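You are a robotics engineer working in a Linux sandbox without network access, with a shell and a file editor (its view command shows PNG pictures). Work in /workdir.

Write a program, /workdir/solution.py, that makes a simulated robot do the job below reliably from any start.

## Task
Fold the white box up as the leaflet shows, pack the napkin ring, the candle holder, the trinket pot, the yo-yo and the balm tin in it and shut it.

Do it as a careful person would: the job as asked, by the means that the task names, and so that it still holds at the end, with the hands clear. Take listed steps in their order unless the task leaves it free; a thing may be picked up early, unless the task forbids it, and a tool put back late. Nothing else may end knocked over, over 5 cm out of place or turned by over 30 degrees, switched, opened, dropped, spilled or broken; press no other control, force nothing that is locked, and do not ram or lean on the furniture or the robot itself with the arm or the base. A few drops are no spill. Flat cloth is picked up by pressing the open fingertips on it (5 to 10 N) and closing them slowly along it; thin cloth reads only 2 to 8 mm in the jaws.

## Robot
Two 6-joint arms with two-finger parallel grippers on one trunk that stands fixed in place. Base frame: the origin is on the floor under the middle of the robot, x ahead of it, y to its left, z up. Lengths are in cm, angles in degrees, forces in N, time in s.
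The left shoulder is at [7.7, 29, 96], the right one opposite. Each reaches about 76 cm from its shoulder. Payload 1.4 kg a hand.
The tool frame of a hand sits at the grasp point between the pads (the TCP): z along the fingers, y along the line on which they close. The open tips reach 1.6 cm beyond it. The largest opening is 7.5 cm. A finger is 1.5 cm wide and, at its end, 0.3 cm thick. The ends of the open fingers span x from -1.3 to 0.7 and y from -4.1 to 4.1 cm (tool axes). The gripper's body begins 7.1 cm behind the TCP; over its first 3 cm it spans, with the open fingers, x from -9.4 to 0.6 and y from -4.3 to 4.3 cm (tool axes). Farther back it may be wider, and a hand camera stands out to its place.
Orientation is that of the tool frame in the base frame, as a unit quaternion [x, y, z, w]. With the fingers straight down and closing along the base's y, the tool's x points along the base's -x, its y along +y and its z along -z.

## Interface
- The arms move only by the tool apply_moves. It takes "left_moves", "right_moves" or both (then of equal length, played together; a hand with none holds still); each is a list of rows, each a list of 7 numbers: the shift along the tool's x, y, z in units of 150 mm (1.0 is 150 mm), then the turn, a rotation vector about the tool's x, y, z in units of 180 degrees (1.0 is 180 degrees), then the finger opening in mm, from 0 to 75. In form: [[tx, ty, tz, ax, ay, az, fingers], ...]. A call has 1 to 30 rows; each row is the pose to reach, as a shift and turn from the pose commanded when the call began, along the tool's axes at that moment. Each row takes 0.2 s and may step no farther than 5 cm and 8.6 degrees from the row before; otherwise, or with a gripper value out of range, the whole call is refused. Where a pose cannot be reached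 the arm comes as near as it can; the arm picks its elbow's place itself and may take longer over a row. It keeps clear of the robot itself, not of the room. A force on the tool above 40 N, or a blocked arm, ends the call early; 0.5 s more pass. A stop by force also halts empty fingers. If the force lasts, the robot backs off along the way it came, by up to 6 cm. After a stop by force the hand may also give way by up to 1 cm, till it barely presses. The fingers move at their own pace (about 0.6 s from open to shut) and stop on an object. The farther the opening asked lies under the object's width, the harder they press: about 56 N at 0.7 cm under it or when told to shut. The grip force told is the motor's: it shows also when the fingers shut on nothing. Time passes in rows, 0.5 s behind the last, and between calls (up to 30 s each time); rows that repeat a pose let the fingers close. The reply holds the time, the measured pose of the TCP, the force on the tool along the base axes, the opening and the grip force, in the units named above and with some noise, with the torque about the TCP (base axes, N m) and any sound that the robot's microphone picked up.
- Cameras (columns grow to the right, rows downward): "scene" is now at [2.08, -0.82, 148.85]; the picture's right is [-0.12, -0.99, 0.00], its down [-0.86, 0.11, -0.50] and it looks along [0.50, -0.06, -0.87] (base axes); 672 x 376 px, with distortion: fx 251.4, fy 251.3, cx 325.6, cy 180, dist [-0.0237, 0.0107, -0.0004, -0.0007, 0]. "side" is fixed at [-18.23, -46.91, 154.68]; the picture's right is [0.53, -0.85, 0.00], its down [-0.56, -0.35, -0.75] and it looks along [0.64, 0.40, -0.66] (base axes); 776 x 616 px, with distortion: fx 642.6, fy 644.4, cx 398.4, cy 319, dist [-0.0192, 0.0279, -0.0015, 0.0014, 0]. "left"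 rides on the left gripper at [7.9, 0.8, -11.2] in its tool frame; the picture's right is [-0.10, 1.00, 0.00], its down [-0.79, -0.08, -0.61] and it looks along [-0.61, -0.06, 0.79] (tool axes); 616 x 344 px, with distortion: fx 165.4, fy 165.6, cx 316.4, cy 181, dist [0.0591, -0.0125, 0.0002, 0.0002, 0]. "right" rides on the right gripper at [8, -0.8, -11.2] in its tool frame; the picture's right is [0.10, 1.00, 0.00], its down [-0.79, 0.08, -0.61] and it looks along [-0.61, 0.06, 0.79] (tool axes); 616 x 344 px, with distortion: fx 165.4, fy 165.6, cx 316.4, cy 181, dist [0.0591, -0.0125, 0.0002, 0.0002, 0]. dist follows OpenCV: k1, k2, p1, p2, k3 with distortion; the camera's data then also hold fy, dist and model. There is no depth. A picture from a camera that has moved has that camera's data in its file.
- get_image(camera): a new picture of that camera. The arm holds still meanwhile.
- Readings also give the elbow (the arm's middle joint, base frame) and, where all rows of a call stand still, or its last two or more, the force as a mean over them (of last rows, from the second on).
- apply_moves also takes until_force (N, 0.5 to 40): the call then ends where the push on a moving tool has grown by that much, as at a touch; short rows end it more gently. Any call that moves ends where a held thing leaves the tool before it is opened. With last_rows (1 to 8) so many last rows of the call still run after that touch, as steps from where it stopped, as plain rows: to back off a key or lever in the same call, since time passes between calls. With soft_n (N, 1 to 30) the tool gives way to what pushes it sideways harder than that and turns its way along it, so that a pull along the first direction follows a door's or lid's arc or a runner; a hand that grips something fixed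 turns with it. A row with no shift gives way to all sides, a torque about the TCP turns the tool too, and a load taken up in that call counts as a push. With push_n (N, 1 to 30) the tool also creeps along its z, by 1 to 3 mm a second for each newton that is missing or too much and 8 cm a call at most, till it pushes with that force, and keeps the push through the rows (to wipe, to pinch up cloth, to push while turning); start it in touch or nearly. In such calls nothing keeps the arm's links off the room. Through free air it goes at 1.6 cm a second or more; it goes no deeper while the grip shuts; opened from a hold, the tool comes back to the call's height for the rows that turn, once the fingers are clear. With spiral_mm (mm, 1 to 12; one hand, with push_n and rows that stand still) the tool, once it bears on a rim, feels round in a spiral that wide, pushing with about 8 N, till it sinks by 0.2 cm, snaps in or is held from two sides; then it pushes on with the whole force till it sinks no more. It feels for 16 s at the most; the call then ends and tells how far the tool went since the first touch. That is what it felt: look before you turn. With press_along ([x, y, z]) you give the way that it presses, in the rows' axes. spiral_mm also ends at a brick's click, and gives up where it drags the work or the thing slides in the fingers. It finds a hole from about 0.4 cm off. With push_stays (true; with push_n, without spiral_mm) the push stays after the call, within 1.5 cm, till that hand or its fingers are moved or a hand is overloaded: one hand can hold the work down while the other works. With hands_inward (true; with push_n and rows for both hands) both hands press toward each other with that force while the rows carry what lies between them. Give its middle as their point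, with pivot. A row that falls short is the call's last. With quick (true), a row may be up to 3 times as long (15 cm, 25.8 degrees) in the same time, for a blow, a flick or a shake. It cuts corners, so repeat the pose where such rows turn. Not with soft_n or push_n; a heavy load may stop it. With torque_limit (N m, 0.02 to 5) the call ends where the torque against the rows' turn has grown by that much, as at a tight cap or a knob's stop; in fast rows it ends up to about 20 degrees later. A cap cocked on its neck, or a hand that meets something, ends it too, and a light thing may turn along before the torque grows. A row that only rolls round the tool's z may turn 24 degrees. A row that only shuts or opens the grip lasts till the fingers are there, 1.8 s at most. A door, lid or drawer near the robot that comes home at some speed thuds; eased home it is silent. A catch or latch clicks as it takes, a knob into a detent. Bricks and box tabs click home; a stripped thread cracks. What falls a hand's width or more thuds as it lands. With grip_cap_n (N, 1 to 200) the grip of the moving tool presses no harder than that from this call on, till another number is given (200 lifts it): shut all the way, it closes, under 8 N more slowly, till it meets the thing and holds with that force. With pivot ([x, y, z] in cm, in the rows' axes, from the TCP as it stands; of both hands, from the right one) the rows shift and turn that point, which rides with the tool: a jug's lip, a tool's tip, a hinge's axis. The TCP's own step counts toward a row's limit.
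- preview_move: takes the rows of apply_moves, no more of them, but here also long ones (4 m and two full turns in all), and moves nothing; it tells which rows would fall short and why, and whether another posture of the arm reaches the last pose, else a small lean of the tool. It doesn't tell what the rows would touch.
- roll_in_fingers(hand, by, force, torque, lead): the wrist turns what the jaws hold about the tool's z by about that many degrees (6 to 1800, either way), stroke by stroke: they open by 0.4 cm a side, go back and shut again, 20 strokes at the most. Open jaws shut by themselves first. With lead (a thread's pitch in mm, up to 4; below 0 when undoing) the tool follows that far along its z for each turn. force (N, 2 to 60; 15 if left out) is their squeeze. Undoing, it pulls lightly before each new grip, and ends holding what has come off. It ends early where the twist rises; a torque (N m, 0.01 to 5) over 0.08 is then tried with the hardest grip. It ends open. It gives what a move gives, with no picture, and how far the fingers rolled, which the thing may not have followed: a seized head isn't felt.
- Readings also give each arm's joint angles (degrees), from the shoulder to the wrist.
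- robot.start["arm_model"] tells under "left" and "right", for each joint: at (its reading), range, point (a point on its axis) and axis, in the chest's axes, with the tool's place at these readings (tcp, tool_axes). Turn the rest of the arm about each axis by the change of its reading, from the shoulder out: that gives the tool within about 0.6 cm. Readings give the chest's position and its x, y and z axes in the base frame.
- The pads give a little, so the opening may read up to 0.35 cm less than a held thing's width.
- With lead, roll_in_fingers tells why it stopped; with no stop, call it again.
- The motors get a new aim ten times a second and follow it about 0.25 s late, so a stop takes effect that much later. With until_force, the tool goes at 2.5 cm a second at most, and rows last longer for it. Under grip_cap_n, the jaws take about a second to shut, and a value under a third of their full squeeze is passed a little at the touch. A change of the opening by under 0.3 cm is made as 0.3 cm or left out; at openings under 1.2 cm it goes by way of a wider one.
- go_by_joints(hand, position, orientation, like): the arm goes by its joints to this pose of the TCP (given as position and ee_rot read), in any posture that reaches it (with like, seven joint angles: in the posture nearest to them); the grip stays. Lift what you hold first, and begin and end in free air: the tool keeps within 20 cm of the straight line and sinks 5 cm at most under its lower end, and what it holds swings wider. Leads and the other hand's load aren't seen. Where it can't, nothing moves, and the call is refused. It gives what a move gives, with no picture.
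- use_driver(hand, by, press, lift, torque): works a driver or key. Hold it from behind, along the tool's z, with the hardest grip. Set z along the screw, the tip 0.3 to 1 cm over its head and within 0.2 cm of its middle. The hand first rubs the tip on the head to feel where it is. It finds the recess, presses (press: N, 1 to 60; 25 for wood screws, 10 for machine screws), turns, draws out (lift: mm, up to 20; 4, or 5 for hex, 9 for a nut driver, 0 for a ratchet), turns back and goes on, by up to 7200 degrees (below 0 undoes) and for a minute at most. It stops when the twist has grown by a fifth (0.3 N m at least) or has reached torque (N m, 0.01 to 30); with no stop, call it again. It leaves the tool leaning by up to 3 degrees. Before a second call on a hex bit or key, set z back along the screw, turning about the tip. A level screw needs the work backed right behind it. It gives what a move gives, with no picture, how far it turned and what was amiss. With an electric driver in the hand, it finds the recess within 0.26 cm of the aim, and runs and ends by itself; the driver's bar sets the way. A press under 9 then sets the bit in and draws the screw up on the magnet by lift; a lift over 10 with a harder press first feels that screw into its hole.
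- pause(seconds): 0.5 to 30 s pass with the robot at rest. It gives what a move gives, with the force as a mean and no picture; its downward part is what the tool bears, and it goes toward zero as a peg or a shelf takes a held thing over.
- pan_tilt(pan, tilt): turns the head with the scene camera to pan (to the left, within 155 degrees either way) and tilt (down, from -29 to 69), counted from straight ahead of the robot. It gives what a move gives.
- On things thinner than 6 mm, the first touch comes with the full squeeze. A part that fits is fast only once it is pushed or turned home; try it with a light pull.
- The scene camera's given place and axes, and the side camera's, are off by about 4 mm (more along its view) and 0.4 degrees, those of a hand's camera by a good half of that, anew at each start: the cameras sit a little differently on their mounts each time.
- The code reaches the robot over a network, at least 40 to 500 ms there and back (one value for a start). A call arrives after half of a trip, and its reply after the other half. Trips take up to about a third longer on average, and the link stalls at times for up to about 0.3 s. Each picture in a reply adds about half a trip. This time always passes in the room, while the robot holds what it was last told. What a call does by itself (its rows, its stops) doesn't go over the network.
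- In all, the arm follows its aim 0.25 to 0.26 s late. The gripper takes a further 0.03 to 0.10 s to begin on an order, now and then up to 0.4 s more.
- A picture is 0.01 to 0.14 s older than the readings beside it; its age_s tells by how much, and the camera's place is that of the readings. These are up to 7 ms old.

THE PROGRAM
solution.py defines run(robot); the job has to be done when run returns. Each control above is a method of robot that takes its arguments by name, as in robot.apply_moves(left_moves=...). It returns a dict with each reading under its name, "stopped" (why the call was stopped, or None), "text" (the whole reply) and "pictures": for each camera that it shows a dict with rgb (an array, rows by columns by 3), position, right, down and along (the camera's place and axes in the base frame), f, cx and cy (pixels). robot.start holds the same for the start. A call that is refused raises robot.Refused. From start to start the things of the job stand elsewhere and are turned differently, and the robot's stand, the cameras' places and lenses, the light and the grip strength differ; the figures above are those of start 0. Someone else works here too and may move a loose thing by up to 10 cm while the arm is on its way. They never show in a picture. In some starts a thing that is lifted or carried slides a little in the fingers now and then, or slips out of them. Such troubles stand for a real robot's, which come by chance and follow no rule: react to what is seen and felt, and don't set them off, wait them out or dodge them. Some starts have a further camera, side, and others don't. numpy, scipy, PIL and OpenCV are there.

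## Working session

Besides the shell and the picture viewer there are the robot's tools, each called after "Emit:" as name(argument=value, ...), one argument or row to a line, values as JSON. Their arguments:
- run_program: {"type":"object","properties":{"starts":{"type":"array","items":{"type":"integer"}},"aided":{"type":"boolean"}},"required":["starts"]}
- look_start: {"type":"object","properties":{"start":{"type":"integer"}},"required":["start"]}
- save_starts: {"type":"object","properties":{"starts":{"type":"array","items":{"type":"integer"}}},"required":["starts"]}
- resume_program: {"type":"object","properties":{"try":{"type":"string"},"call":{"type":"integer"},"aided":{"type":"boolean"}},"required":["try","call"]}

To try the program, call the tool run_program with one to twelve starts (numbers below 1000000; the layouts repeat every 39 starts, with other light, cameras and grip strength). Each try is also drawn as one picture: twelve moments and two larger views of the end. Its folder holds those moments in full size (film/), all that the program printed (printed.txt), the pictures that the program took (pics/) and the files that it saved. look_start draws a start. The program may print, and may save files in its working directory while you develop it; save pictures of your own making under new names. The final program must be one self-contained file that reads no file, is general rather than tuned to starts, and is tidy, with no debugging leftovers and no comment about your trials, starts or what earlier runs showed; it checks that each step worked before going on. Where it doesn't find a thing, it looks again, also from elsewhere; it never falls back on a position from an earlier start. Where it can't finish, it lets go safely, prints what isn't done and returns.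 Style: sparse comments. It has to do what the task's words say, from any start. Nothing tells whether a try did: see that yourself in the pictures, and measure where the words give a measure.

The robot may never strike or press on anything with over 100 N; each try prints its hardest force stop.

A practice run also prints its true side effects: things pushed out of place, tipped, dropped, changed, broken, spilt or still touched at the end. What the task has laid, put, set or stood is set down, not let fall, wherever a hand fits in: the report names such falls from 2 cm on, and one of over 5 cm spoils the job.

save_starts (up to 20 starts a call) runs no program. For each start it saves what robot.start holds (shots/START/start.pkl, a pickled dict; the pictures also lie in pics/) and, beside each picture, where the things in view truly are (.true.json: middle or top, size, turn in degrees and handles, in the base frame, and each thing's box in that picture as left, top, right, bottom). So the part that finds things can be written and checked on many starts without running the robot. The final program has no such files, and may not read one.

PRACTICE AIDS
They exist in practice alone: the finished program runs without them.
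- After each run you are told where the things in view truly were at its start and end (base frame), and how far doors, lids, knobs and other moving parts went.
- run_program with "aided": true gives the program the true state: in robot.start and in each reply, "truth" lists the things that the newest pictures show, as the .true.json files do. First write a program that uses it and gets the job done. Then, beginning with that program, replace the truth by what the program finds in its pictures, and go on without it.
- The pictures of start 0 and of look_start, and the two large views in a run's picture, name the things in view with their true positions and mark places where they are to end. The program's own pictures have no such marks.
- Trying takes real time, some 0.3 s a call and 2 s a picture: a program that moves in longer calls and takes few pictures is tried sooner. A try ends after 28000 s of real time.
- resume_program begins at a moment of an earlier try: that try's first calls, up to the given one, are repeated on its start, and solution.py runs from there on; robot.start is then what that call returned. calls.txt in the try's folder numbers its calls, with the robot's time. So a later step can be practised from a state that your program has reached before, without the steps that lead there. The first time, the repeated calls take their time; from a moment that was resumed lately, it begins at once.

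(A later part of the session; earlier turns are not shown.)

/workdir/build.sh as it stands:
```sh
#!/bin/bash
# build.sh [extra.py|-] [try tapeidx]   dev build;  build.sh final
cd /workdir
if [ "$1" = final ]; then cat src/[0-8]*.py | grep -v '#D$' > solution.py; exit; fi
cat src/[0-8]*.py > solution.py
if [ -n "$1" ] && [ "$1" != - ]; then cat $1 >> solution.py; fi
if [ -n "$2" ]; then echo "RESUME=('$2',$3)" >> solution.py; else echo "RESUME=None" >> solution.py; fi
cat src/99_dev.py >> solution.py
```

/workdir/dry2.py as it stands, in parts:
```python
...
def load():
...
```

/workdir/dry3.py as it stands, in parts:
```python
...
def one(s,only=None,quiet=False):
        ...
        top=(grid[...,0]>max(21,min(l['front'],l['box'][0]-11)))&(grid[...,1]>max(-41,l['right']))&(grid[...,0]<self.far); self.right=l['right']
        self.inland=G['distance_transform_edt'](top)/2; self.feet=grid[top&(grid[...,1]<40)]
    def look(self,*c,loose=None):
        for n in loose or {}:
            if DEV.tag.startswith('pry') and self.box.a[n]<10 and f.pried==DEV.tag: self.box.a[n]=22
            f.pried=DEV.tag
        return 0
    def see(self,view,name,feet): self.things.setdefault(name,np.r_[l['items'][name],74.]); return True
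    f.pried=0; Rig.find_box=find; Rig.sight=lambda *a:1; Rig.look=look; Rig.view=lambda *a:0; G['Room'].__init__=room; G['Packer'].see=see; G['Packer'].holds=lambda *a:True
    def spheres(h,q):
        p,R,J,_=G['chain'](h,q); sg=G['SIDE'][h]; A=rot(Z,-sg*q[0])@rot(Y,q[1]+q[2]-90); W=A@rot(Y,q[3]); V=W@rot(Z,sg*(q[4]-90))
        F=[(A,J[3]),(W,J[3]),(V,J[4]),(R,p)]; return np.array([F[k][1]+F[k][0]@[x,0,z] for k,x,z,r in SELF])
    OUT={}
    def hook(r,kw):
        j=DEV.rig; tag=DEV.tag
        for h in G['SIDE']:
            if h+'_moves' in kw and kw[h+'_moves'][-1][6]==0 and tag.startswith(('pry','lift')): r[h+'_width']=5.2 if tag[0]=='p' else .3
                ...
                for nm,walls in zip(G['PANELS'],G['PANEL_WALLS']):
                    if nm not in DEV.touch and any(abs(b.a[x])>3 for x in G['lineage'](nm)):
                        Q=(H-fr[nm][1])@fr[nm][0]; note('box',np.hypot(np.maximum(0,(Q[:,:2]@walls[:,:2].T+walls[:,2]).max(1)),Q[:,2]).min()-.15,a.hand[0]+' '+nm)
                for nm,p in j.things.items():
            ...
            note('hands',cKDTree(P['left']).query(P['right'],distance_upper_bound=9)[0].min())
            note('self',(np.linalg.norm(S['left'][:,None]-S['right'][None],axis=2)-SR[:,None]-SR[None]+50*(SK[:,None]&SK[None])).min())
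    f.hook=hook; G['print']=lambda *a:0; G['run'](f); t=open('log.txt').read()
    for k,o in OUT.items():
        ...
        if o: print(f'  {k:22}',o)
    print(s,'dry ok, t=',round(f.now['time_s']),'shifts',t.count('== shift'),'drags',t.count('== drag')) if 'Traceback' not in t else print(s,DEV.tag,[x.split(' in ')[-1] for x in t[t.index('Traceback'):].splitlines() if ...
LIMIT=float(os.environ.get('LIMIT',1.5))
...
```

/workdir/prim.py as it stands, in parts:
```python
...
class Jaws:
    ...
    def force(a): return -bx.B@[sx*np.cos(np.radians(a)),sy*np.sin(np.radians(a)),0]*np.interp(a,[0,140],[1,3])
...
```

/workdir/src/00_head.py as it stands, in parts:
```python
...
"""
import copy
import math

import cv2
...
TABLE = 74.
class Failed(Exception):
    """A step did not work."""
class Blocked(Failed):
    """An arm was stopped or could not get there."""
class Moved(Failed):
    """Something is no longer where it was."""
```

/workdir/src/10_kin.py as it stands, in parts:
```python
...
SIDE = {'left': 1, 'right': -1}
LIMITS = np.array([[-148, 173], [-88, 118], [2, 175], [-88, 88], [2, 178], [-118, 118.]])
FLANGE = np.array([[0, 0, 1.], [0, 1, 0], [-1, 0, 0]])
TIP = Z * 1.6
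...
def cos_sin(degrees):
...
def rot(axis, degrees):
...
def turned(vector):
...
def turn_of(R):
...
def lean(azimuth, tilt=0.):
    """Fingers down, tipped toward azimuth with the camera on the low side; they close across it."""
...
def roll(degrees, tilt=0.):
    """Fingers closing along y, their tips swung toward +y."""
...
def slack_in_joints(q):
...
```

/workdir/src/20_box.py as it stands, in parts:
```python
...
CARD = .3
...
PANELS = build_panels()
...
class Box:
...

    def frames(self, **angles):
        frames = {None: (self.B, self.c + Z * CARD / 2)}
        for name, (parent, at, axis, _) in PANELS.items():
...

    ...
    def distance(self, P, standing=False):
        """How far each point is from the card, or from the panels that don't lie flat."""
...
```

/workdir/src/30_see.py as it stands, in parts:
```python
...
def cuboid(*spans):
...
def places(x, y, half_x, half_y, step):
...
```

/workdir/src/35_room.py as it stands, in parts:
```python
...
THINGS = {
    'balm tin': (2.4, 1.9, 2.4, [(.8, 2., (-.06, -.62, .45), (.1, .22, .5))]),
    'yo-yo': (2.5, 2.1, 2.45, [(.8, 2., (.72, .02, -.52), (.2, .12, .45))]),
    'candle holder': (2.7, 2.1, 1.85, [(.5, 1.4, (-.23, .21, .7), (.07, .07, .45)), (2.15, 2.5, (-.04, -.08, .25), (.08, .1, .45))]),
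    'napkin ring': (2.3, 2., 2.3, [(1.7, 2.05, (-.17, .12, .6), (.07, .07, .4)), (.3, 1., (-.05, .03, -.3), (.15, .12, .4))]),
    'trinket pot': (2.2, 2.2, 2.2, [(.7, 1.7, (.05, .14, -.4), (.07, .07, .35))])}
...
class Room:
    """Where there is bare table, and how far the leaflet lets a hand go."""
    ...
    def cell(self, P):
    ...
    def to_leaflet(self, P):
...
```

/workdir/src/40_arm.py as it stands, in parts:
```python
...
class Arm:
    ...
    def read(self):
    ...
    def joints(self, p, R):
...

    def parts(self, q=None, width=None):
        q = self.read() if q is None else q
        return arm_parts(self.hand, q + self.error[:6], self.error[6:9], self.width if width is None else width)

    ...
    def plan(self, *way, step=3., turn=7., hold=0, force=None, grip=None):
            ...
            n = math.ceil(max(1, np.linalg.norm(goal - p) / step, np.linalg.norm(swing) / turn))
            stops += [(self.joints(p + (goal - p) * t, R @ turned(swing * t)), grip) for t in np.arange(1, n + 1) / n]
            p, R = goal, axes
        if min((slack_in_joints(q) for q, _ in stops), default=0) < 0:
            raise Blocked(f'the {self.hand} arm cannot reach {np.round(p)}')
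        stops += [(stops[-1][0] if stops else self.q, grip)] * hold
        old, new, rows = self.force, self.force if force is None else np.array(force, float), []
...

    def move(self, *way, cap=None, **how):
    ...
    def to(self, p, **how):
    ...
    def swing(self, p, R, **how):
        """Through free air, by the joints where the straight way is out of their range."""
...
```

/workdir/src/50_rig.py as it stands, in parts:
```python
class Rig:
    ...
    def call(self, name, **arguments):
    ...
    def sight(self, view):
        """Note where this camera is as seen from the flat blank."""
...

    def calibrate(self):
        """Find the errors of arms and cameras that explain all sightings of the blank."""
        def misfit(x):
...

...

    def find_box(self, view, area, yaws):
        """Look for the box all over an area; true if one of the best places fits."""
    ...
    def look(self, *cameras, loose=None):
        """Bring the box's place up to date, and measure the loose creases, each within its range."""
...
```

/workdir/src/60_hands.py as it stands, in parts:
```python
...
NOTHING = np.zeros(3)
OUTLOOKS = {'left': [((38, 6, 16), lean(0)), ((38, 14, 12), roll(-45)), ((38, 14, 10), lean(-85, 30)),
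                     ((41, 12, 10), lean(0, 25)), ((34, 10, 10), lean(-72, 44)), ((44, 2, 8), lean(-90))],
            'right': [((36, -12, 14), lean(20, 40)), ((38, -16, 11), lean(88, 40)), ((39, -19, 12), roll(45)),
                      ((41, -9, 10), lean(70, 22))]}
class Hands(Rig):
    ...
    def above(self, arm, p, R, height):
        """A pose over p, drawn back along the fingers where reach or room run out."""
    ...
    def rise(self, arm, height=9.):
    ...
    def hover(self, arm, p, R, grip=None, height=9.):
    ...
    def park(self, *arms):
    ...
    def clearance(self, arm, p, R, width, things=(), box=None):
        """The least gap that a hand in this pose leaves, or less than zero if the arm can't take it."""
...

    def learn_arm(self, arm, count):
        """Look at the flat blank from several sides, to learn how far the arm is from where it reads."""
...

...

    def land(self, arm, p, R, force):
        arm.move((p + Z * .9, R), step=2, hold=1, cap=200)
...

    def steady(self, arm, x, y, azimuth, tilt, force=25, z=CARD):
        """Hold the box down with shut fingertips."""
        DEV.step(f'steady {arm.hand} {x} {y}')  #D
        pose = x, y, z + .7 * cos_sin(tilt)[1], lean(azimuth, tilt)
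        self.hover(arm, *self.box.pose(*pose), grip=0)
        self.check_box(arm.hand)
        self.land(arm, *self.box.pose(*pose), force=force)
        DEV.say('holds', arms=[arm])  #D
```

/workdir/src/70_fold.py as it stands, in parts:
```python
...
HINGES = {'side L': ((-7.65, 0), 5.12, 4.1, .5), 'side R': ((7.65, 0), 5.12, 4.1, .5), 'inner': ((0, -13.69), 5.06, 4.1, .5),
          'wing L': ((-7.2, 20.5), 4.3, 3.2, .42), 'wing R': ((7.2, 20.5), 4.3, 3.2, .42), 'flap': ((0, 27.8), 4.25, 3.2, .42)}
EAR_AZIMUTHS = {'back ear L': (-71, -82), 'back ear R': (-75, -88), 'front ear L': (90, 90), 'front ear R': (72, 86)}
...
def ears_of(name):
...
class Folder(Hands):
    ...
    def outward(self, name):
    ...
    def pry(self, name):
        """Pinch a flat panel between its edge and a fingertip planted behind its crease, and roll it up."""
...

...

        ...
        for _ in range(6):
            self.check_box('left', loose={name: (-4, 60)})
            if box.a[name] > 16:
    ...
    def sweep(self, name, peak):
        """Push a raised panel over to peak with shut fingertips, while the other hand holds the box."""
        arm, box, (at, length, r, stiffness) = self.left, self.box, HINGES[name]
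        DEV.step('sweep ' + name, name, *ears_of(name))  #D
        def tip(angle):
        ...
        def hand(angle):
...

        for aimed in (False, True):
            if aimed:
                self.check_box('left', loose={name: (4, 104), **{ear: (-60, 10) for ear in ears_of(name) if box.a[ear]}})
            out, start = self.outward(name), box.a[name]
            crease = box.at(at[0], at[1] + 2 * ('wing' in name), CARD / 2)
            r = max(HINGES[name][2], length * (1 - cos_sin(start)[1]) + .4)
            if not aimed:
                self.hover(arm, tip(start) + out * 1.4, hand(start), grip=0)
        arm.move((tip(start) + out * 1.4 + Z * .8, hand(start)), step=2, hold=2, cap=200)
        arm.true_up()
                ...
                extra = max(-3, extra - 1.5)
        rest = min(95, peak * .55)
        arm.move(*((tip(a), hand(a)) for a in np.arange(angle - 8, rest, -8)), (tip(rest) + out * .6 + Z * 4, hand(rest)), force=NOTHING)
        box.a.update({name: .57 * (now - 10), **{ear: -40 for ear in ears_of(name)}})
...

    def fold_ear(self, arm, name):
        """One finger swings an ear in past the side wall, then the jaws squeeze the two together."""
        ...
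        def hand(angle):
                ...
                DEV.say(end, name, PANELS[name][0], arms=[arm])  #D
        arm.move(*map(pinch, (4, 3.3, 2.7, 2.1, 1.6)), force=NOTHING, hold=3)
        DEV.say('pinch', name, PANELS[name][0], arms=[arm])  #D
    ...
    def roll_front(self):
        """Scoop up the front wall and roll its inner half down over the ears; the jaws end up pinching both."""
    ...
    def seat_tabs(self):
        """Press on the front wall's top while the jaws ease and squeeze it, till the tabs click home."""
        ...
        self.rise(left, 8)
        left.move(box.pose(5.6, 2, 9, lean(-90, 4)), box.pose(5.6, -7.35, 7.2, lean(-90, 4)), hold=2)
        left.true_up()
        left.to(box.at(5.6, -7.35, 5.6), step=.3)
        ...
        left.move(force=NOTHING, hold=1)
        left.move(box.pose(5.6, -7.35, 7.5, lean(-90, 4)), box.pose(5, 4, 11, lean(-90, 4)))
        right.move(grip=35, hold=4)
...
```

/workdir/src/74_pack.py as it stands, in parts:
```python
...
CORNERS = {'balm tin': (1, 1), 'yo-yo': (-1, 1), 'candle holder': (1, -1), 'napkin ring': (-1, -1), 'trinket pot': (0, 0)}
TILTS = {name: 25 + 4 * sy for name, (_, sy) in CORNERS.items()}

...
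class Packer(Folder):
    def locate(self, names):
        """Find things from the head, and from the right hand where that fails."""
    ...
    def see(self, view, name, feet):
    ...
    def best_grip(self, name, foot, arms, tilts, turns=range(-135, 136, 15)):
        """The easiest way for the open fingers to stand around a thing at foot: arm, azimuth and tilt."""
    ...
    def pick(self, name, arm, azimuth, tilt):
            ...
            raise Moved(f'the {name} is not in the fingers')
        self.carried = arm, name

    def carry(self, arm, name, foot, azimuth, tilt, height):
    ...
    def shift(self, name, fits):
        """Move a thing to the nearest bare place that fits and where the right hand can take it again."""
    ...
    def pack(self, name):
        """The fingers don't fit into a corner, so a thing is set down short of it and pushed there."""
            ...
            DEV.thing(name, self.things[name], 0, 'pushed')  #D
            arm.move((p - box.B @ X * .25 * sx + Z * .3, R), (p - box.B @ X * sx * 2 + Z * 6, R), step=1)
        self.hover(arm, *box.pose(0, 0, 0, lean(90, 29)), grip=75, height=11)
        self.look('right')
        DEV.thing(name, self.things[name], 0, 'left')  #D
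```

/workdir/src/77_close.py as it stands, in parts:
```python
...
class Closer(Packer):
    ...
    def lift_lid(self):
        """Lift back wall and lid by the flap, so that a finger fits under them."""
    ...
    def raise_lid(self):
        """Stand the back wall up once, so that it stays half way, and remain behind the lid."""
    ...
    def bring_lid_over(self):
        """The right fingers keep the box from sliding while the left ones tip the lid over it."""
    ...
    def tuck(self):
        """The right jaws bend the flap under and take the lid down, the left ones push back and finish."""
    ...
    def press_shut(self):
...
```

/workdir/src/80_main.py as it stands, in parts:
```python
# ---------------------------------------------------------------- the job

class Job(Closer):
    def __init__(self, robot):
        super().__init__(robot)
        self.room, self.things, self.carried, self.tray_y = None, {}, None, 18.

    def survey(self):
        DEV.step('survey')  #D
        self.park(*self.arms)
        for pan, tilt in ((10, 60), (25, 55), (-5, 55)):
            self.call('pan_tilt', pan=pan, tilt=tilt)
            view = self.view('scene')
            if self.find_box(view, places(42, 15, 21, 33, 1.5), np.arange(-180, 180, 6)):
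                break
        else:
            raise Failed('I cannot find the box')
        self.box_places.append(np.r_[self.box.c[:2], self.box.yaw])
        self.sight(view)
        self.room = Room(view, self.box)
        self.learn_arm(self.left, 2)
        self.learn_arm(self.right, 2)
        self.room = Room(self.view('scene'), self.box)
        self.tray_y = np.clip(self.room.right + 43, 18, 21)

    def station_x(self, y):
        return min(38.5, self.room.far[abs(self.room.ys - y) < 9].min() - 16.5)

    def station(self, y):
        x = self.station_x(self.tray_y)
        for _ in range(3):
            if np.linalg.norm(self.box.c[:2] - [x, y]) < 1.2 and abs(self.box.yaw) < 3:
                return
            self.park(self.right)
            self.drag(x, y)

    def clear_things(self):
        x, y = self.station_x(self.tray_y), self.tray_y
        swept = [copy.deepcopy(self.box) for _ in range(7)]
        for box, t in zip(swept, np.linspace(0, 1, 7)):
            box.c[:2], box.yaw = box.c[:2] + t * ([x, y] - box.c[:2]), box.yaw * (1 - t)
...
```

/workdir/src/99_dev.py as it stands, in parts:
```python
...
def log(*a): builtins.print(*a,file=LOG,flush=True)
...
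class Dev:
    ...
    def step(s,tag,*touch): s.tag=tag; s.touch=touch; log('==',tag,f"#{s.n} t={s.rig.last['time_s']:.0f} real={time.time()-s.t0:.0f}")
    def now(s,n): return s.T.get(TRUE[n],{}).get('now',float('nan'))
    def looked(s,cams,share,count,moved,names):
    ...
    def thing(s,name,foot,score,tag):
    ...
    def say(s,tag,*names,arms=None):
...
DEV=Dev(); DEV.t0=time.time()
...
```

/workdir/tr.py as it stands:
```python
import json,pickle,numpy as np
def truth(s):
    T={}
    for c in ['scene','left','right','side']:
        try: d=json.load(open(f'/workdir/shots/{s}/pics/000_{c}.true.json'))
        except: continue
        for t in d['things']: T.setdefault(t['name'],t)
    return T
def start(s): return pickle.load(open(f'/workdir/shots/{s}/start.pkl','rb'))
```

```bash
cd /workdir && python - <<'E'
p='src/20_box.py'; s=open(p).read()
s=s.replace("""    def frames(self, **angles):
""","""    def put(self, x, y, yaw):
        box = copy.copy(self)
        box.c, box.yaw = np.array([x, y, TABLE]), yaw
        return box

    def corners(self):
        return np.array([t + R @ [*p, 0] for name, (R, t) in self.frames().items() if name for p in PANELS[name][3]])

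    def frames(self, **angles):
""")
open(p,'w').write(s)

p='src/50_rig.py'; s=open(p).read()
s=s.replace("""    def calibrate(self):
""","""    def note_place(self, view):
        self.box_places.append(np.r_[self.box.c[:2], self.box.yaw])
        if not self.sight(view):
            self.box_places.pop()
            raise Failed('I cannot see the box well')

    def calibrate(self):
""")
open(p,'w').write(s)

p='src/60_hands.py'; s=open(p).read()
a=s.index("    def learn_arm("); b=s.index("    def land(")
s=s[:a]+'''    def withdraw(self):
        """Let go and draw both hands back, whatever they were at."""
        for arm in self.arms:
            arm.trim, arm.contact = np.zeros(6), TIP
            try:
                arm.move(force=NOTHING, grip=min(75, 10 * arm.width + 15) if arm.width > .15 else 0, hold=4, cap=200)
                if arm.aim[0][2] < TABLE + 20:
                    arm.to(arm.aim[0] - arm.aim[1][:, 2] * 3, step=1)
                self.rise(arm, 12)
            except Blocked:
                continue
        self.park(*self.arms)

    def learn_arm(self, arm, count):
        """Look at the flat blank from several sides, to learn how far the arm is from where it reads."""
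        DEV.step('learn ' + arm.hand)  #D
        good = 0
        for (x, y, z), R in OUTLOOKS[arm.hand]:
            p = np.array([x, np.clip(self.box.c[1] + y, -12, 36 if arm is self.left else 10), TABLE + z])
            if good < count and self.clearance(arm, p, R, 7.5) > 0:
                arm.swing(p, R, grip=75, hold=2)
                view, box = self.view(arm.hand), copy.copy(self.box)
                self.check_box('scene')
                self.box.c, self.box.yaw = box.c, box.yaw
                good += self.sight(view)
        self.park(arm)
        if good < min(count, 3):
            raise Failed(f'the {arm.hand} camera does not find the box')

    def check_box(self, *cameras, loose=None):
        self.loose = loose or self.loose
        if self.look(*cameras, loose=loose) > 2:
            raise Moved('the box has moved')

    def route(self, x, y):
        """Where on its way to x, y the box can be turned square; where and how the left hand takes it; its poses on the way."""
        box, best = self.box, (-99,)
        for aside in (0, 2, -2, 4, -4, 6, -6, 9, -9):
            stops = np.array([[*box.c[:2], box.yaw], [x + aside, y, box.yaw], [x + aside, y, 0], [x, y, 0]])
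            way = [box.put(*pose) for a, b in zip(stops, stops[1:]) for pose in np.linspace(a, b, 4)[1:]]
            room = min(self.room.to_leaflet(b.corners()) for b in way) - .5
            for at, azimuth in itertools.product(((0, 17), (4, 17), (-4, 17), (0, 11), (5, 11)), (0, -45, 45, -90, 90)):
                gap = min(room, *(self.room.inland[self.room.cell(b.at(*at))] - 1 for b in way))
                for b, z in ((box, 8), (box, CARD), *((b, CARD) for b in way[::-1])):
                    if gap > best[0]:
                        gap = min(gap, self.clearance(self.left, b.at(*at, z), lean(azimuth), 0, box=b))
                if gap > best[0]:
                    best = gap, x + aside, at, lean(azimuth), way
                if gap > .5:
                    return best[1:]
        if best[0] < -.4:
            raise Failed('there is no way to slide the box')
        return best[1:]

    def drag(self, x, y, z=CARD):
        """Slide the box to x, y by a fingertip on the lid, and turn it square about a fingertip on its middle, z high."""
        left, box = self.left, self.box
        DEV.step(f'drag {x:.1f} {y:.1f}')  #D
        x_turn, at, R, _ = self.route(x, y)
        self.park(self.right)
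        self.hover(left, box.at(*at), R, grip=0, height=8)
        self.check_box('left')
        self.land(left, box.at(*at, CARD), R, force=14)
        if abs(box.yaw) > 2.5:
            self.slide([x_turn, y, TABLE] - box.c, 0)
            self.steady(self.right, 0, 0, 80 - box.yaw, 42, force=14, z=z)
            for _ in range(3):
                if abs(box.yaw) > 1.2:
                    self.slide(NOTHING, -box.yaw)
            self.park(self.right)
        for _ in range(2):
            if np.linalg.norm([x, y, TABLE] - box.c) > .5:
                self.slide([x, y, TABLE] - box.c, 0)
        left.move(left.pose(), force=NOTHING, hold=1)
        self.rise(left)

    def slide(self, shift, turn):
        arm, box, (aim, R), tip = self.left, self.box, self.left.aim, self.left.pose()[0]
        way = [(rot(Z, turn * t) - np.eye(3)) @ (tip - box.c) + shift * t for t in (.25, .5, .75, 1)]
        arm.move(*((aim + offset, R) for offset in way), step=1, hold=2)
        for _ in range(2):
            miss = (tip + way[-1] - arm.pose()[0]) * [1, 1, 0]
            if np.linalg.norm(miss) > .2:
                arm.to(arm.aim[0] + miss * min(1, 2 / np.linalg.norm(miss)), step=.5, hold=2)
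        box.c, box.yaw = box.c + shift, box.yaw + turn
        self.look('scene', 'left')
        DEV.say('slid', arms=[arm])  #D

'''+s[b:]
s=s.replace("""        DEV.step(f'steady {arm.hand} {x} {y}')  #D
        pose = x, y, z + .7 * cos_sin(tilt)[1], lean(azimuth, tilt)
""","""        pose = x, y, z + .7 * cos_sin(tilt)[1], lean(azimuth, tilt)
        if arm.force.any() and np.linalg.norm(arm.aim[0] - self.box.at(*pose[:3])) < 1.5:
            return
        DEV.step(f'steady {arm.hand} {x} {y}')  #D
""")
open(p,'w').write(s)

p='src/00_head.py'; s=open(p).read()
s=s.replace("import copy\n","import copy\nimport itertools\n"); open(p,'w').write(s)

p='src/70_fold.py'; s=open(p).read()
s=s.replace("""        left.move(box.pose(5.6, 2, 9, lean(-90, 4)), box.pose(5.6, -7.35, 7.2, lean(-90, 4)), hold=2)
""","""        left.move((box.at(7, 5, 9), left.aim[1]), box.pose(7, 4, 9, lean(-90, 4)), box.pose(5.6, -7.35, 7.2, lean(-90, 4)), hold=2)
""")
s=s.replace("box.pose(5, 4, 11, lean(-90, 4)))","box.pose(7, 4, 11, lean(-90, 4)))")
s=s.replace("""        for aimed in (False, True):
            if aimed:
                self.check_box('left', loose={name: (4, 104), **{ear: (-60, 10) for ear in ears_of(name) if box.a[ear]}})
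            out, start = self.outward(name), box.a[name]
            crease = box.at(at[0], at[1] + 2 * ('wing' in name), CARD / 2)
            r = max(HINGES[name][2], length * (1 - cos_sin(start)[1]) + .4)
            if not aimed:
                self.hover(arm, tip(start) + out * 1.4, hand(start), grip=0)
""","""        def aim():
            return (self.outward(name), box.at(at[0], at[1] + 2 * ('wing' in name), CARD / 2), box.a[name],
                    max(HINGES[name][2], length * (1 - cos_sin(box.a[name])[1]) + .4))

        out, crease, start, r = aim()
        self.hover(arm, tip(start) + out * 1.4, hand(start), grip=0)
        self.check_box('left', loose={name: (4, 110), **{ear: (-60, 10) for ear in ears_of(name) if box.a[ear]}})
        out, crease, start, r = aim()
""")
s=s.replace("arm, box, (at, length, r, stiffness) = self.left","arm, box, (at, length, _, stiffness) = self.left")
s=s.replace("""        rest = min(95, peak * .55)
""","""        rest = min(95, peak * .55)
""")
s=s.replace("loose={name: (-4, 60)})","loose={name: (-4, 70)})")
open(p,'w').write(s)

p='src/74_pack.py'; s=open(p).read()
s=s.replace("        self.carried = arm, name\n","        self.carried = arm, p, R\n")
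s=s.replace("""        self.look('right')
        DEV.thing(name, self.things[name], 0, 'left')  #D
""","""        self.look('right')
        if not self.see(self.view('right'), name, box.c + cuboid(np.arange(-6, 6.1, .3), np.arange(-6, 6.1, .3), [0.])):
            self.locate([name])
            raise Moved(f'the {name} is not in the box')
        self.packed.append(name)
""")
open(p,'w').write(s)

open('src/80_main.py','w').write('''

# ---------------------------------------------------------------- the job

NEAR, FAR = -1, 1
PACKING_Y, SHUTTING_Y = 10., -1.5
# panel: the side of the box that the hands need room on, where the left hand waits, where the right one holds
SWEEPS = {'side L': (NEAR, (-11, 8, 0, lean(-85, 30)), (4, -2, 78, 40)), 'side R': (FAR, (11, 10, 0, lean(-90, 30)), (-3, -2, 80, 38)),
          'wing L': (NEAR, (-11, 28, 0, lean(-85, 30)), (3, 17, 72, 29)), 'wing R': (FAR, (11, 30, 0, lean(-90, 30)), (-4, 16.5, 84, 31)),
          'flap': (NEAR, (0, 36, 0, lean(-45, 25)), (-4, 16.5, 84, 31))}


class Job(Closer):
    def __init__(self, robot):
        super().__init__(robot)
        self.room, self.things, self.packed, self.carried, self.loose, self.folding_y = None, {}, [], None, {}, 18.

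    def survey(self):
        DEV.step('survey')  #D
        self.park(*self.arms)
        for pan, tilt in ((10, 60), (25, 55), (-5, 55)):
            self.call('pan_tilt', pan=pan, tilt=tilt)
            view = self.view('scene')
            if self.find_box(view, places(42, 15, 21, 33, 1.5), np.arange(-180, 180, 6)):
                break
        else:
            raise Failed('I cannot find the box')
        self.note_place(view)
        self.room = Room(view, self.box)
        self.learn_arm(self.left, 2)
        self.learn_arm(self.right, 2)
        self.room = Room(self.view('scene'), self.box)
        self.folding_y = np.clip(self.room.right + 43, 18, 21)

    def span(self, y, side):
        """The range of x in which the box leaves the hands room between the robot and the leaflet."""
        leaflet = self.room.far[abs(self.room.ys - y) < 9].min()
        high = min(40.5, leaflet - (16.5 if side == FAR else 14))
        return min(37.8, high - 1.6), high

    def station(self, y, side, work_y=0):
        low, high = self.span(y + work_y, side)
        for _ in range(3):
            if low < self.box.c[0] < high and abs(self.box.c[1] - y) < 1.5 and abs(self.box.yaw) < 4:
                return
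            self.drag((low + high) / 2, y, 2.5 if len(self.packed) == len(THINGS) else CARD)
        raise Failed('the box does not slide into place')

    def clear_things(self):
        y = self.folding_y
        way = self.route(np.mean(self.span(y, NEAR)), y)[-1]

        def fits(feet):
            return (feet[:, 1] < y - 24.5 - 3 * (feet[:, 0] < 27)) & (np.min([box.distance(feet) for box in way], 0) > 4.2)

        self.locate(list(THINGS))
        for name in sorted(THINGS, key=lambda name: self.things[name][1]):
            foot = self.things[name]
            if not fits(foot[None] - Y * .7)[0] or not self.best_grip(name, foot, [self.right], [TILTS[name]]):
                self.shift(name, fits)

    def lay_out(self):
        self.clear_things()
        self.station(self.folding_y, NEAR)
        self.park(*self.arms)
        self.look('scene')
        self.note_place(self.view('scene'))
        self.learn_arm(self.right, 4)
        self.learn_arm(self.left, 6)

    def station_for(self, name):
        side = FAR if name.endswith('R') else NEAR
        if name == 'flap' or 'wing' in name:
            self.station(SHUTTING_Y, side, 22)
        else:
            self.station(self.folding_y, side)

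    def crease(self, name):
        if self.box.a[name] < 16:
            self.station_for(name)
            self.park(self.right)
            self.pry(name)

    def fold(self, name, peak, least):
        self.crease(name)
        for more in (0, 5, 9):
            if self.box.a[name] < least:
                self.station_for(name)
                self.hover(self.left, *self.box.pose(*SWEEPS[name][1]))
                self.steady(self.right, *SWEEPS[name][2])
                self.sweep(name, peak + more)
        if self.box.a[name] < least - 5:
            raise Failed(f'the {name} springs back')

    def turn_in(self, name):
        for gap in (1.6, 1.3, 1.2):
            if self.box.a[name] < 77:
                self.station_for(name)
                if 'back' in name:
                    self.hover(self.left, *self.box.pose(0, 12, 0, lean(-75, 44)))
                    self.steady(self.right, 0, -5.5, 85, 35)
                else:
                    self.hover(self.right, *self.box.pose(0, -16, 0, lean(90, 44)))
                    self.steady(self.left, 0, 3.7, -88, 31)
                self.fold_ear(self.left if 'back' in name else self.right, name, gap)
        if self.box.a[name] < 70:
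            raise Failed(f'the {name} springs back')

    def lock_front(self):
        self.station(self.folding_y, NEAR)
        self.hover(self.right, *self.box.pose(0, -16, 0, lean(90, 44)))
        self.steady(self.left, 0, 3.7, -88, 31)
        self.roll_front()
        self.seat_tabs()

    def put_in(self, name):
        self.station(PACKING_Y, NEAR)
        self.park(self.left)
        if not self.packed:
            self.locate(list(THINGS))
        self.pack(name)

    def shut(self):
        box = self.box
        self.station(SHUTTING_Y, NEAR, 22)
        self.hover(self.left, *box.pose(0, 36, 0, roll(-37, 25)))
        self.steady(self.right, 0, .6, 88, 42, force=18, z=2.5)
        self.lift_lid()
        self.raise_lid()
        self.bring_lid_over()
        self.tuck()
        self.press_shut()
        self.park(*self.arms)
        self.look('scene', loose={'lid': (30, 100)})

    def let_go(self):
        if self.carried:
            (arm, p, R), self.carried = self.carried, None
            self.rise(arm, 8)
            arm.swing(*self.above(arm, p, R, 8))
            arm.to(p, step=1, hold=2)
        self.withdraw()

    def attempt(self, step, *arguments):
        """Do a step; where it goes wrong, let go, look at the box anew and begin it again."""
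        self.loose = {}
        for count in range(5):
            try:
                if count:
                    self.let_go()
                if count and self.room:
                    self.look('scene', loose={name: (low, 110) for name, (low, _) in self.loose.items()})
                return step(*arguments)
            except Failed as why:
                log('  FAILED', repr(why))  #D
                DEV.failed()  #D
                reason = why
        raise reason

    def run(self):
        steps = [('find the box', self.survey), ('lay the blank out', self.lay_out)]
        steps += [(f'crease the {name}', self.crease, name) for name in ('inner', 'side R', 'side L')]
        steps += [(f'fold up the {name}', self.fold, name, 158, 86) for name in ('side L', 'side R')]
        steps += [(f'turn in the {name}', self.turn_in, name) for name in EAR_AZIMUTHS]
        steps += [('lock the front wall', self.lock_front)]
        steps += [(f'pack the {name}', self.put_in, name) for name in THINGS]
        steps += [(f'crease the {name}', self.crease, name) for name in ('flap', 'wing R', 'wing L')]
        steps += [(f'fold in the {name}', self.fold, name, 174, 88) for name in ('wing L', 'wing R')]
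        steps += [('fold in the flap', self.fold, 'flap', 100, 42), ('shut the lid', self.shut)]
        for k, (_, step, *arguments) in enumerate(steps):
            try:
                self.attempt(step, *arguments)
            except Failed as why:
                print(f'Stopped because {why}. Not done: ' + '; '.join(text for text, *_ in steps[k:]))
                with contextlib.suppress(Failed):
                    self.let_go()
                return
        print('The box is folded, packed and shut.')


def run(robot):
    Job(robot).run()
''')
p='src/00_head.py'; s=open(p).read()
s=s.replace("import copy\n","import contextlib\nimport copy\n"); open(p,'w').write(s)
p='src/70_fold.py'; s=open(p).read()
s=s.replace("def fold_ear(self, arm, name):","def fold_ear(self, arm, name, gap):").replace("(4, 3.3, 2.7, 2.1, 1.6))","(4, 3.3, 2.7, 2.1, gap))")
open(p,'w').write(s)
p='src/99_dev.py'; s=open(p).read()
s=s.replace("    def now(s,n)","""    def failed(s):
        s.fails=getattr(s,'fails',0)+1
        if s.fails>globals().get('MAXFAIL',6): raise RuntimeError('too many failures')
    def now(s,n)""")
open(p,'w').write(s)
E
sed -i "s/Rig.sight=lambda \*a:1;/Rig.sight=lambda *a:1;/" dry3.py; cat dry2.py | head -40; ./build.sh; ONLY= LIMIT=1.2 python dry3.py 28 12
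```

```text
import sys,pickle,os,copy,numpy as np
from scipy.spatial.transform import Rotation as Rot
import tr
src=open('/workdir/solution.py').read()
class Fake:
    class Refused(Exception): pass
    def __init__(f,s):
        f.start=tr.start(s); f.start['truth']=list(tr.truth(s).values()); f.now=dict(f.start); f.now.pop('truth',0); f.pics=f.start['pictures']; f.hook=None
    def apply_moves(f,**kw):
        r=dict(f.now); r['stopped']=None
        for h in('left','right'):
            rows=kw.get(h+'_moves'); R=Rot.from_quat(r[h+'_ee_rot']); p=np.array(r[h+'_position'])
            if not rows: continue
            assert len(rows)<=30
            A=np.array([[0]*7]+rows); assert np.linalg.norm(np.diff(A[:,:3],axis=0),axis=1).max()*15<=5,'step'
            Q=Rot.from_rotvec(A[:,3:6]*np.pi); assert np.degrees((Q[:-1].inv()*Q[1:]).magnitude()).max()<=8.6,'turn'
            r[h+'_position']=list(p+R.apply(A[-1,:3]*15)); r[h+'_ee_rot']=list((R*Q[-1]).as_quat()); r[h+'_width']=A[-1,6]/10; n=len(rows)
        r['time_s']+=n*.2+.8; f.now=r
        if f.hook: f.hook(r,kw)
        return r
    def get_image(f,camera): return dict(pictures={camera:f.pics.get(camera)})
    def pause(f,seconds): return f.now
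    def pan_tilt(f,**k): return f.now
    def go_by_joints(f,**k): return f.now
def load():
    os.makedirs('/tmp/dry',exist_ok=True); os.chdir('/tmp/dry'); G={'DRY':1}; exec(compile(src,'/workdir/solution.py','exec'),G); G['RESUME']=None; return G
if __name__=='__main__':
    for s in map(int,sys.argv[1:]):
        G=load(); f=Fake(s); T=tr.truth(s)['white box']
        def find(self,*a): self.box.c[:2]=T['centre'][:2]; self.box.yaw=T['yaw']; return True
        G['Rig'].find_box=find; G['Rig'].sight=lambda *a:0; G['Rig'].look=lambda *a:0; G['Rig'].view=lambda *a:0
        G['run'](f); t=open('log.txt').read()
        print(s,'dry ok, t=',round(f.now['time_s'])) if 'Traceback' not in t else print(s,t[-300:])
  steady right -3 -2     box 1.0(r side L)
  sweep side R           lim 0.9(l4) box 1.0(r side L)
28 dry ok, t= 442 shifts 1 drags 1
  steady right -3 -2     box 1.0(r side L)
  sweep side R           lim 0.9(l4) box 1.0(r side L)
12 dry ok, t= 493 shifts 3 drags 1
```

```bash
cd /workdir && python - <<'E'
s=open('dry3.py').read()
s=s.replace("            f.pried=DEV.tag\n","            if DEV.tag.startswith('sweep') and n in DEV.tag and self.box.a[n]>40: self.box.a[n]=54 if n=='flap' else 91\n            f.pried=DEV.tag\n")
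s=s.replace("G['print']=lambda *a:0;","G['print']=lambda *a:'Stopped' in a[0] and print(s,DEV.tag,a[0][:90]);")
s=s.replace("'drags',t.count('== drag'))","'drags',t.count('== drag'),*[l for l in t.splitlines() if 'FAILED' in l][:2])")
open('dry3.py','w').write(s)
E
ONLY= LIMIT=1.2 python dry3.py 28; ONLY=drag,steady\ right\ 0\ 0 LIMIT=1.5 python dry3.py 0 5 12
```

```text
28 pack yo-yo Stopped because I cannot reach the yo-yo. Not done: pack the yo-yo; pack the candle holder
  steady right -3 -2     box 1.0(r side L)
  sweep side R           lim 0.9(l4)
  steady right 0 -5.5    box 1.0(r side L)
  steady left 0 3.7      box 0.7(l back ear L)
  ear front ear L        thing 0.6(r trinket pot)
  ear front ear R        thing 0.9(r balm tin)
  seat                   box 0.7(l back ear L) hands 1.0() self 1.1()
  drag 39.1 10.0         box -0.0(l back ear R)
  pack balm tin          box 0.3(r side R)
  pack yo-yo             box -0.1(r side L) thing 0.5(r balm tin)
28 dry ok, t= 528 shifts 1 drags 2   FAILED Blocked('the right arm cannot reach [37. 14. 82.]')   FAILED Failed('I cannot reach the yo-yo')
0 pack yo-yo Stopped because I cannot reach the yo-yo. Not done: pack the yo-yo; pack the candle holder
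  drag 39.1 18.0         lim 1.4(l4)
  drag 39.1 10.0         box -0.0(l back ear R)
0 dry ok, t= 530 shifts 1 drags 2   FAILED Blocked('the right arm cannot reach [37. 14. 82.]')   FAILED Failed('I cannot reach the yo-yo')
5 pack yo-yo Stopped because I cannot reach the yo-yo. Not done: pack the yo-yo; pack the candle holder
  drag 39.1 10.0         box -0.0(l back ear R)
5 dry ok, t= 570 shifts 3 drags 2   FAILED Blocked('the right arm cannot reach [37. 14. 82.]')   FAILED Failed('I cannot reach the yo-yo')
12 pack yo-yo Stopped because I cannot reach the yo-yo. Not done: pack the yo-yo; pack the candle holder
  drag 39.1 10.0         box -0.0(l back ear R)
12 dry ok, t= 578 shifts 3 drags 2   FAILED Blocked('the right arm cannot reach [37. 14. 82.]')   FAILED Failed('I cannot reach the yo-yo')
```

```bash
cd /workdir && python - <<'E'
p='src/74_pack.py'; s=open(p).read()
s=s.replace("TILTS = {name: 25 + 4 * sy for","TILTS = {name: 27 + 6 * sy for")
s=s.replace("(p - box.B @ X * sx * 2 + Z * 6, R), step=1)","self.above(arm, p - box.B @ X * sx * 2, R, 7), step=1)")
open(p,'w').write(s)
p='src/80_main.py'; s=open(p).read()
s=s.replace("PACKING_Y, SHUTTING_Y = 10., -1.5","SHUTTING_Y = -1.5").replace("self.station(PACKING_Y, NEAR)","self.station(self.folding_y - 10, NEAR)")
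open(p,'w').write(s)
s=open('dry3.py').read()
s=s.replace("    f.pried=0;","""    OFF=eval(os.environ.get('OFF','None')); _drag=G['Hands'].drag
    def drag(self,*a):
        _drag(self,*a)
        if OFF: self.box.c=self.box.c+[OFF[0],OFF[1],0]; self.box.yaw=OFF[2]
    G['Hands'].drag=drag
    f.pried=0;""")
open('dry3.py','w').write(s)
E
./build.sh; for o in 1.3,1.4,3.9 1.3,1.4,-3.9 -1.3,-1.4,3.9 -1.3,1.4,-3.9; do echo "## $o"; OFF=$o ONLY= LIMIT=0.5 python dry3.py 28 | cut -c1-200; done; python - <<'E'
import pickle
L=pickle.load(open('/workdir/layouts.pkl','rb'))
print({k:(round(v['right']),round(v['front'])) for k,v in L.items()})
E
```

```text
## 1.3,1.4,3.9
  drag 39.1 8.0          box -0.1(l back ear R)
  pack balm tin          box 0.2(r side R)
  pack yo-yo             box 0.2(r side L)
  pack candle holder     box 0.4(r side R)
  pack napkin ring       box 0.3(r inner) thing 0.4(r candle holder)
  pack trinket pot       thing 0.2(r candle holder)
  drag 39.1 -1.5         box -0.1(l back ear R)
  tuck                   box 0.1(r rim)
28 dry ok, t= 920 shifts 1 drags 3
## 1.3,1.4,-3.9
28 sweep side R Stopped because the left arm cannot reach [49. 19. 82.]. Not done: fold up the side R; tur
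  sweep side R           lim 0.4(l4)
28 dry ok, t= 507 shifts 1 drags 1   FAILED Blocked('the left arm cannot reach [49. 19. 82.]')   FAILED Blocked('the left arm cannot reach [49. 19. 82.]')
## -1.3,-1.4,3.9
  ear back ear L         plat 0.0(l)
  drag 39.1 8.0          box -0.1(l back ear R)
  pack balm tin          box 0.2(r side R)
  pack yo-yo             box 0.2(r side L)
  pack candle holder     box 0.4(r side R)
  pack napkin ring       box 0.3(r inner) thing 0.4(r candle holder)
  pack trinket pot       thing 0.2(r candle holder)
  drag 39.1 -1.5         box -0.1(l back ear R)
  sweep wing L           plat 0.4(l)
  tuck                   box 0.1(r rim)
28 dry ok, t= 913 shifts 1 drags 3
## -1.3,1.4,-3.9
28 sweep wing R Stopped because the left arm cannot reach [47. 22. 85.]. Not done: fold in the wing R; fol
  front                  plat 0.0(r)
  seat                   plat 0.0(r)
  drag 39.1 8.0          box -0.1(l back ear R)
  pack balm tin          box 0.2(r side R)
  pack yo-yo             box -0.1(r front)
  pack candle holder     box 0.4(r side R)
  pack napkin ring       box 0.3(r inner) thing 0.4(r candle holder)
  pack trinket pot       thing 0.2(r candle holder)
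  drag 39.1 -1.5         box -0.1(l back ear R)
28 dry ok, t= 808 shifts 1 drags 3   FAILED Blocked('the left arm cannot reach [47. 22. 83.]')   FAILED Blocked('the left arm cannot reach [47. 22. 85.]')
{0: (-25, 28), 1: (-36, 20), 2: (-26, 24), 3: (-36, 19), 4: (-21, 24), 5: (-26, 29), 6: (-40, 29), 7: (-20, 29), 8: (-35, 29), 9: (-25, 20), 10: (-26, 30), 11: (-41, 24), 12: (-26, 19), 13: (-25, 24), 14: (-26, 29), 15: (-36, 15), 16: (-50, 20), 17: (-32, 30), 18: (-29, 30), 19: (-33, 28), 20: (-36, 29), 21: (-26, 19), 22: (-31, 19), 23: (-31, 27), 24: (-21, 28), 25: (-36, 20), 26: (-31, 24), 27: (-30, 28), 28: (-30, 23), 29: (-26, 20), 30: (-20, 24), 31: (-30, 30), 32: (-20, 26), 33: (-26, 24), 34: (-20, 24), 35: (-30, 24), 36: (-26, 25), 37: (-31, 24), 38: (-31, 24)}
```

```bash
cd /workdir && python - <<'E'
p='src/40_arm.py'; s=open(p).read()
s=s.replace('''    def parts(self, q=None, width=None):
''','''    def nearest_joints(self, p, R, guess):
        """Near the end of a joint's range the hand leans by a few degrees instead."""
        def misfit(q):
            tip, axes = self.pose(q)
            return np.r_[(tip - p) * 200, turn_of(axes @ R.T)]

        q = self.joints(p, R)
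        if slack_in_joints(q) >= 0:
            return q
        best = least_squares(misfit, np.clip(guess, *LIMITS.T), bounds=LIMITS.T, ftol=1e-5)
        if np.linalg.norm(best.fun) > 9:
            raise Blocked(f'the {self.hand} arm cannot reach {np.round(p)}')
        return best.x

    def parts(self, q=None, width=None):
''')
s=s.replace("""            stops += [(self.joints(p + (goal - p) * t, R @ turned(swing * t)), grip) for t in np.arange(1, n + 1) / n]
            p, R = goal, axes
        if min((slack_in_joints(q) for q, _ in stops), default=0) < 0:
            raise Blocked(f'the {self.hand} arm cannot reach {np.round(p)}')
""","""            for t in np.arange(1, n + 1) / n:
                stops.append((self.nearest_joints(p + (goal - p) * t, R @ turned(swing * t), stops[-1][0] if stops else self.q), grip))
            p, R = goal, axes
""")
open(p,'w').write(s)
p='src/10_kin.py'; s=open(p).read()
s=s.replace("[2, 175], [-88, 88]","[25, 175], [-87, 87]")
open(p,'w').write(s)
p='src/80_main.py'; s=open(p).read()
s=s.replace("""        high = min(40.5, leaflet - (16.5 if side == FAR else 14))
        return min(37.8, high - 1.6), high
""","""        high = min(41, leaflet - (16.5 if side == FAR else 14))
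        return min(37.4 if side == FAR else 38.2, high - 1.6), high
""")
open(p,'w').write(s)
E
python -c "
import tr; m=tr.start(0)['arm_model']['left']; print([j['range'] for j in (m['joints'] if 'joints' in m else m)] )"; ./build.sh; for o in 1.3,1.4,-3.9 -1.3,1.4,-3.9; do echo "## $o"; OFF=$o ONLY= LIMIT=0.5 python dry3.py 4 | cut -c1-200; done
```

```text
## 1.3,1.4,-3.9
  sweep side R           lim 0.0(l4)
  drag 39.6 11.0         box -0.1(l back ear R)
  pack balm tin          box 0.2(r side R)
  pack yo-yo             lim 0.3(r3) box 0.2(r side L)
  pack candle holder     box 0.4(r side R)
  pack napkin ring       lim 0.4(r3) box 0.3(r inner) thing 0.4(r candle holder)
  pack trinket pot       thing 0.2(r candle holder)
  drag 39.6 -1.5         box -0.1(l back ear R)
  pry wing L             lim 0.0(l4)
  sweep wing R           lim 0.0(l4)
  tuck                   box 0.1(r rim)
4 dry ok, t= 939 shifts 2 drags 3
## -1.3,1.4,-3.9
  sweep side R           lim 0.0(l4)
  front                  plat 0.0(r)
  seat                   plat 0.3(r)
  drag 39.6 11.0         box -0.1(l back ear R)
  pack balm tin          box 0.2(r side R)
  pack yo-yo             box 0.2(r side L)
  pack candle holder     box 0.4(r side R)
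  pack napkin ring       box 0.3(r inner) thing 0.4(r candle holder)
  pack trinket pot       thing 0.2(r candle holder)
  drag 39.6 -1.5         box -0.1(l back ear R)
  sweep wing R           lim 0.0(l4)
  tuck                   box 0.1(r rim)
4 dry ok, t= 939 shifts 2 drags 3Traceback (most recent call last):
  File "<string>", line 2, in <module>
    import tr; m=tr.start(0)['arm_model']['left']; print([j['range'] for j in (m['joints'] if 'joints' in m else m)] )
                                                          ~^^^^^^^^^
TypeError: string indices must be integers, not 'str'
```

```bash
cd /workdir && python -c "
import tr; m=tr.start(0)['arm_model']['left']
for k,v in m.items(): print(k, v if k in ('range','at') else str(v)[:400])"
```

```text
at [31.47, 16.56, 0.0, 82.85, 80.21, 90.26, 30.93]
range [[-148.0, 173.0], [-88.0, 118.0], [0.0, 0.0], [2.0, 175.0], [-88.0, 88.0], [2.0, 178.0], [-118.0, 118.0]]
point [[6.0, 30.0, -4.09], [7.7, 28.95, 0.0], [7.7, 28.95, 0.0], [14.12, 25.03, 25.31], [35.57, 11.9, 27.22], [38.99, 9.81, 19.85], [35.65, 11.88, 16.29]]
axis [[0.0, 0.0, -1.0], [0.522, 0.8529, 0.0], [0.0, 0.0, 0.0], [0.522, 0.8529, 0.0], [0.522, 0.8529, 0.0], [0.8529, -0.522, 0.0066], [-0.008, -0.0003, 1.0]]
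slides [False, False, False, False, False, False, False]
tcp [31.35, 11.92, 3.16]
tool_axes [[-0.9999, 0.0093, -0.008], [0.0093, 1.0, 0.0004], [0.008, 0.0003, -1.0]]
```

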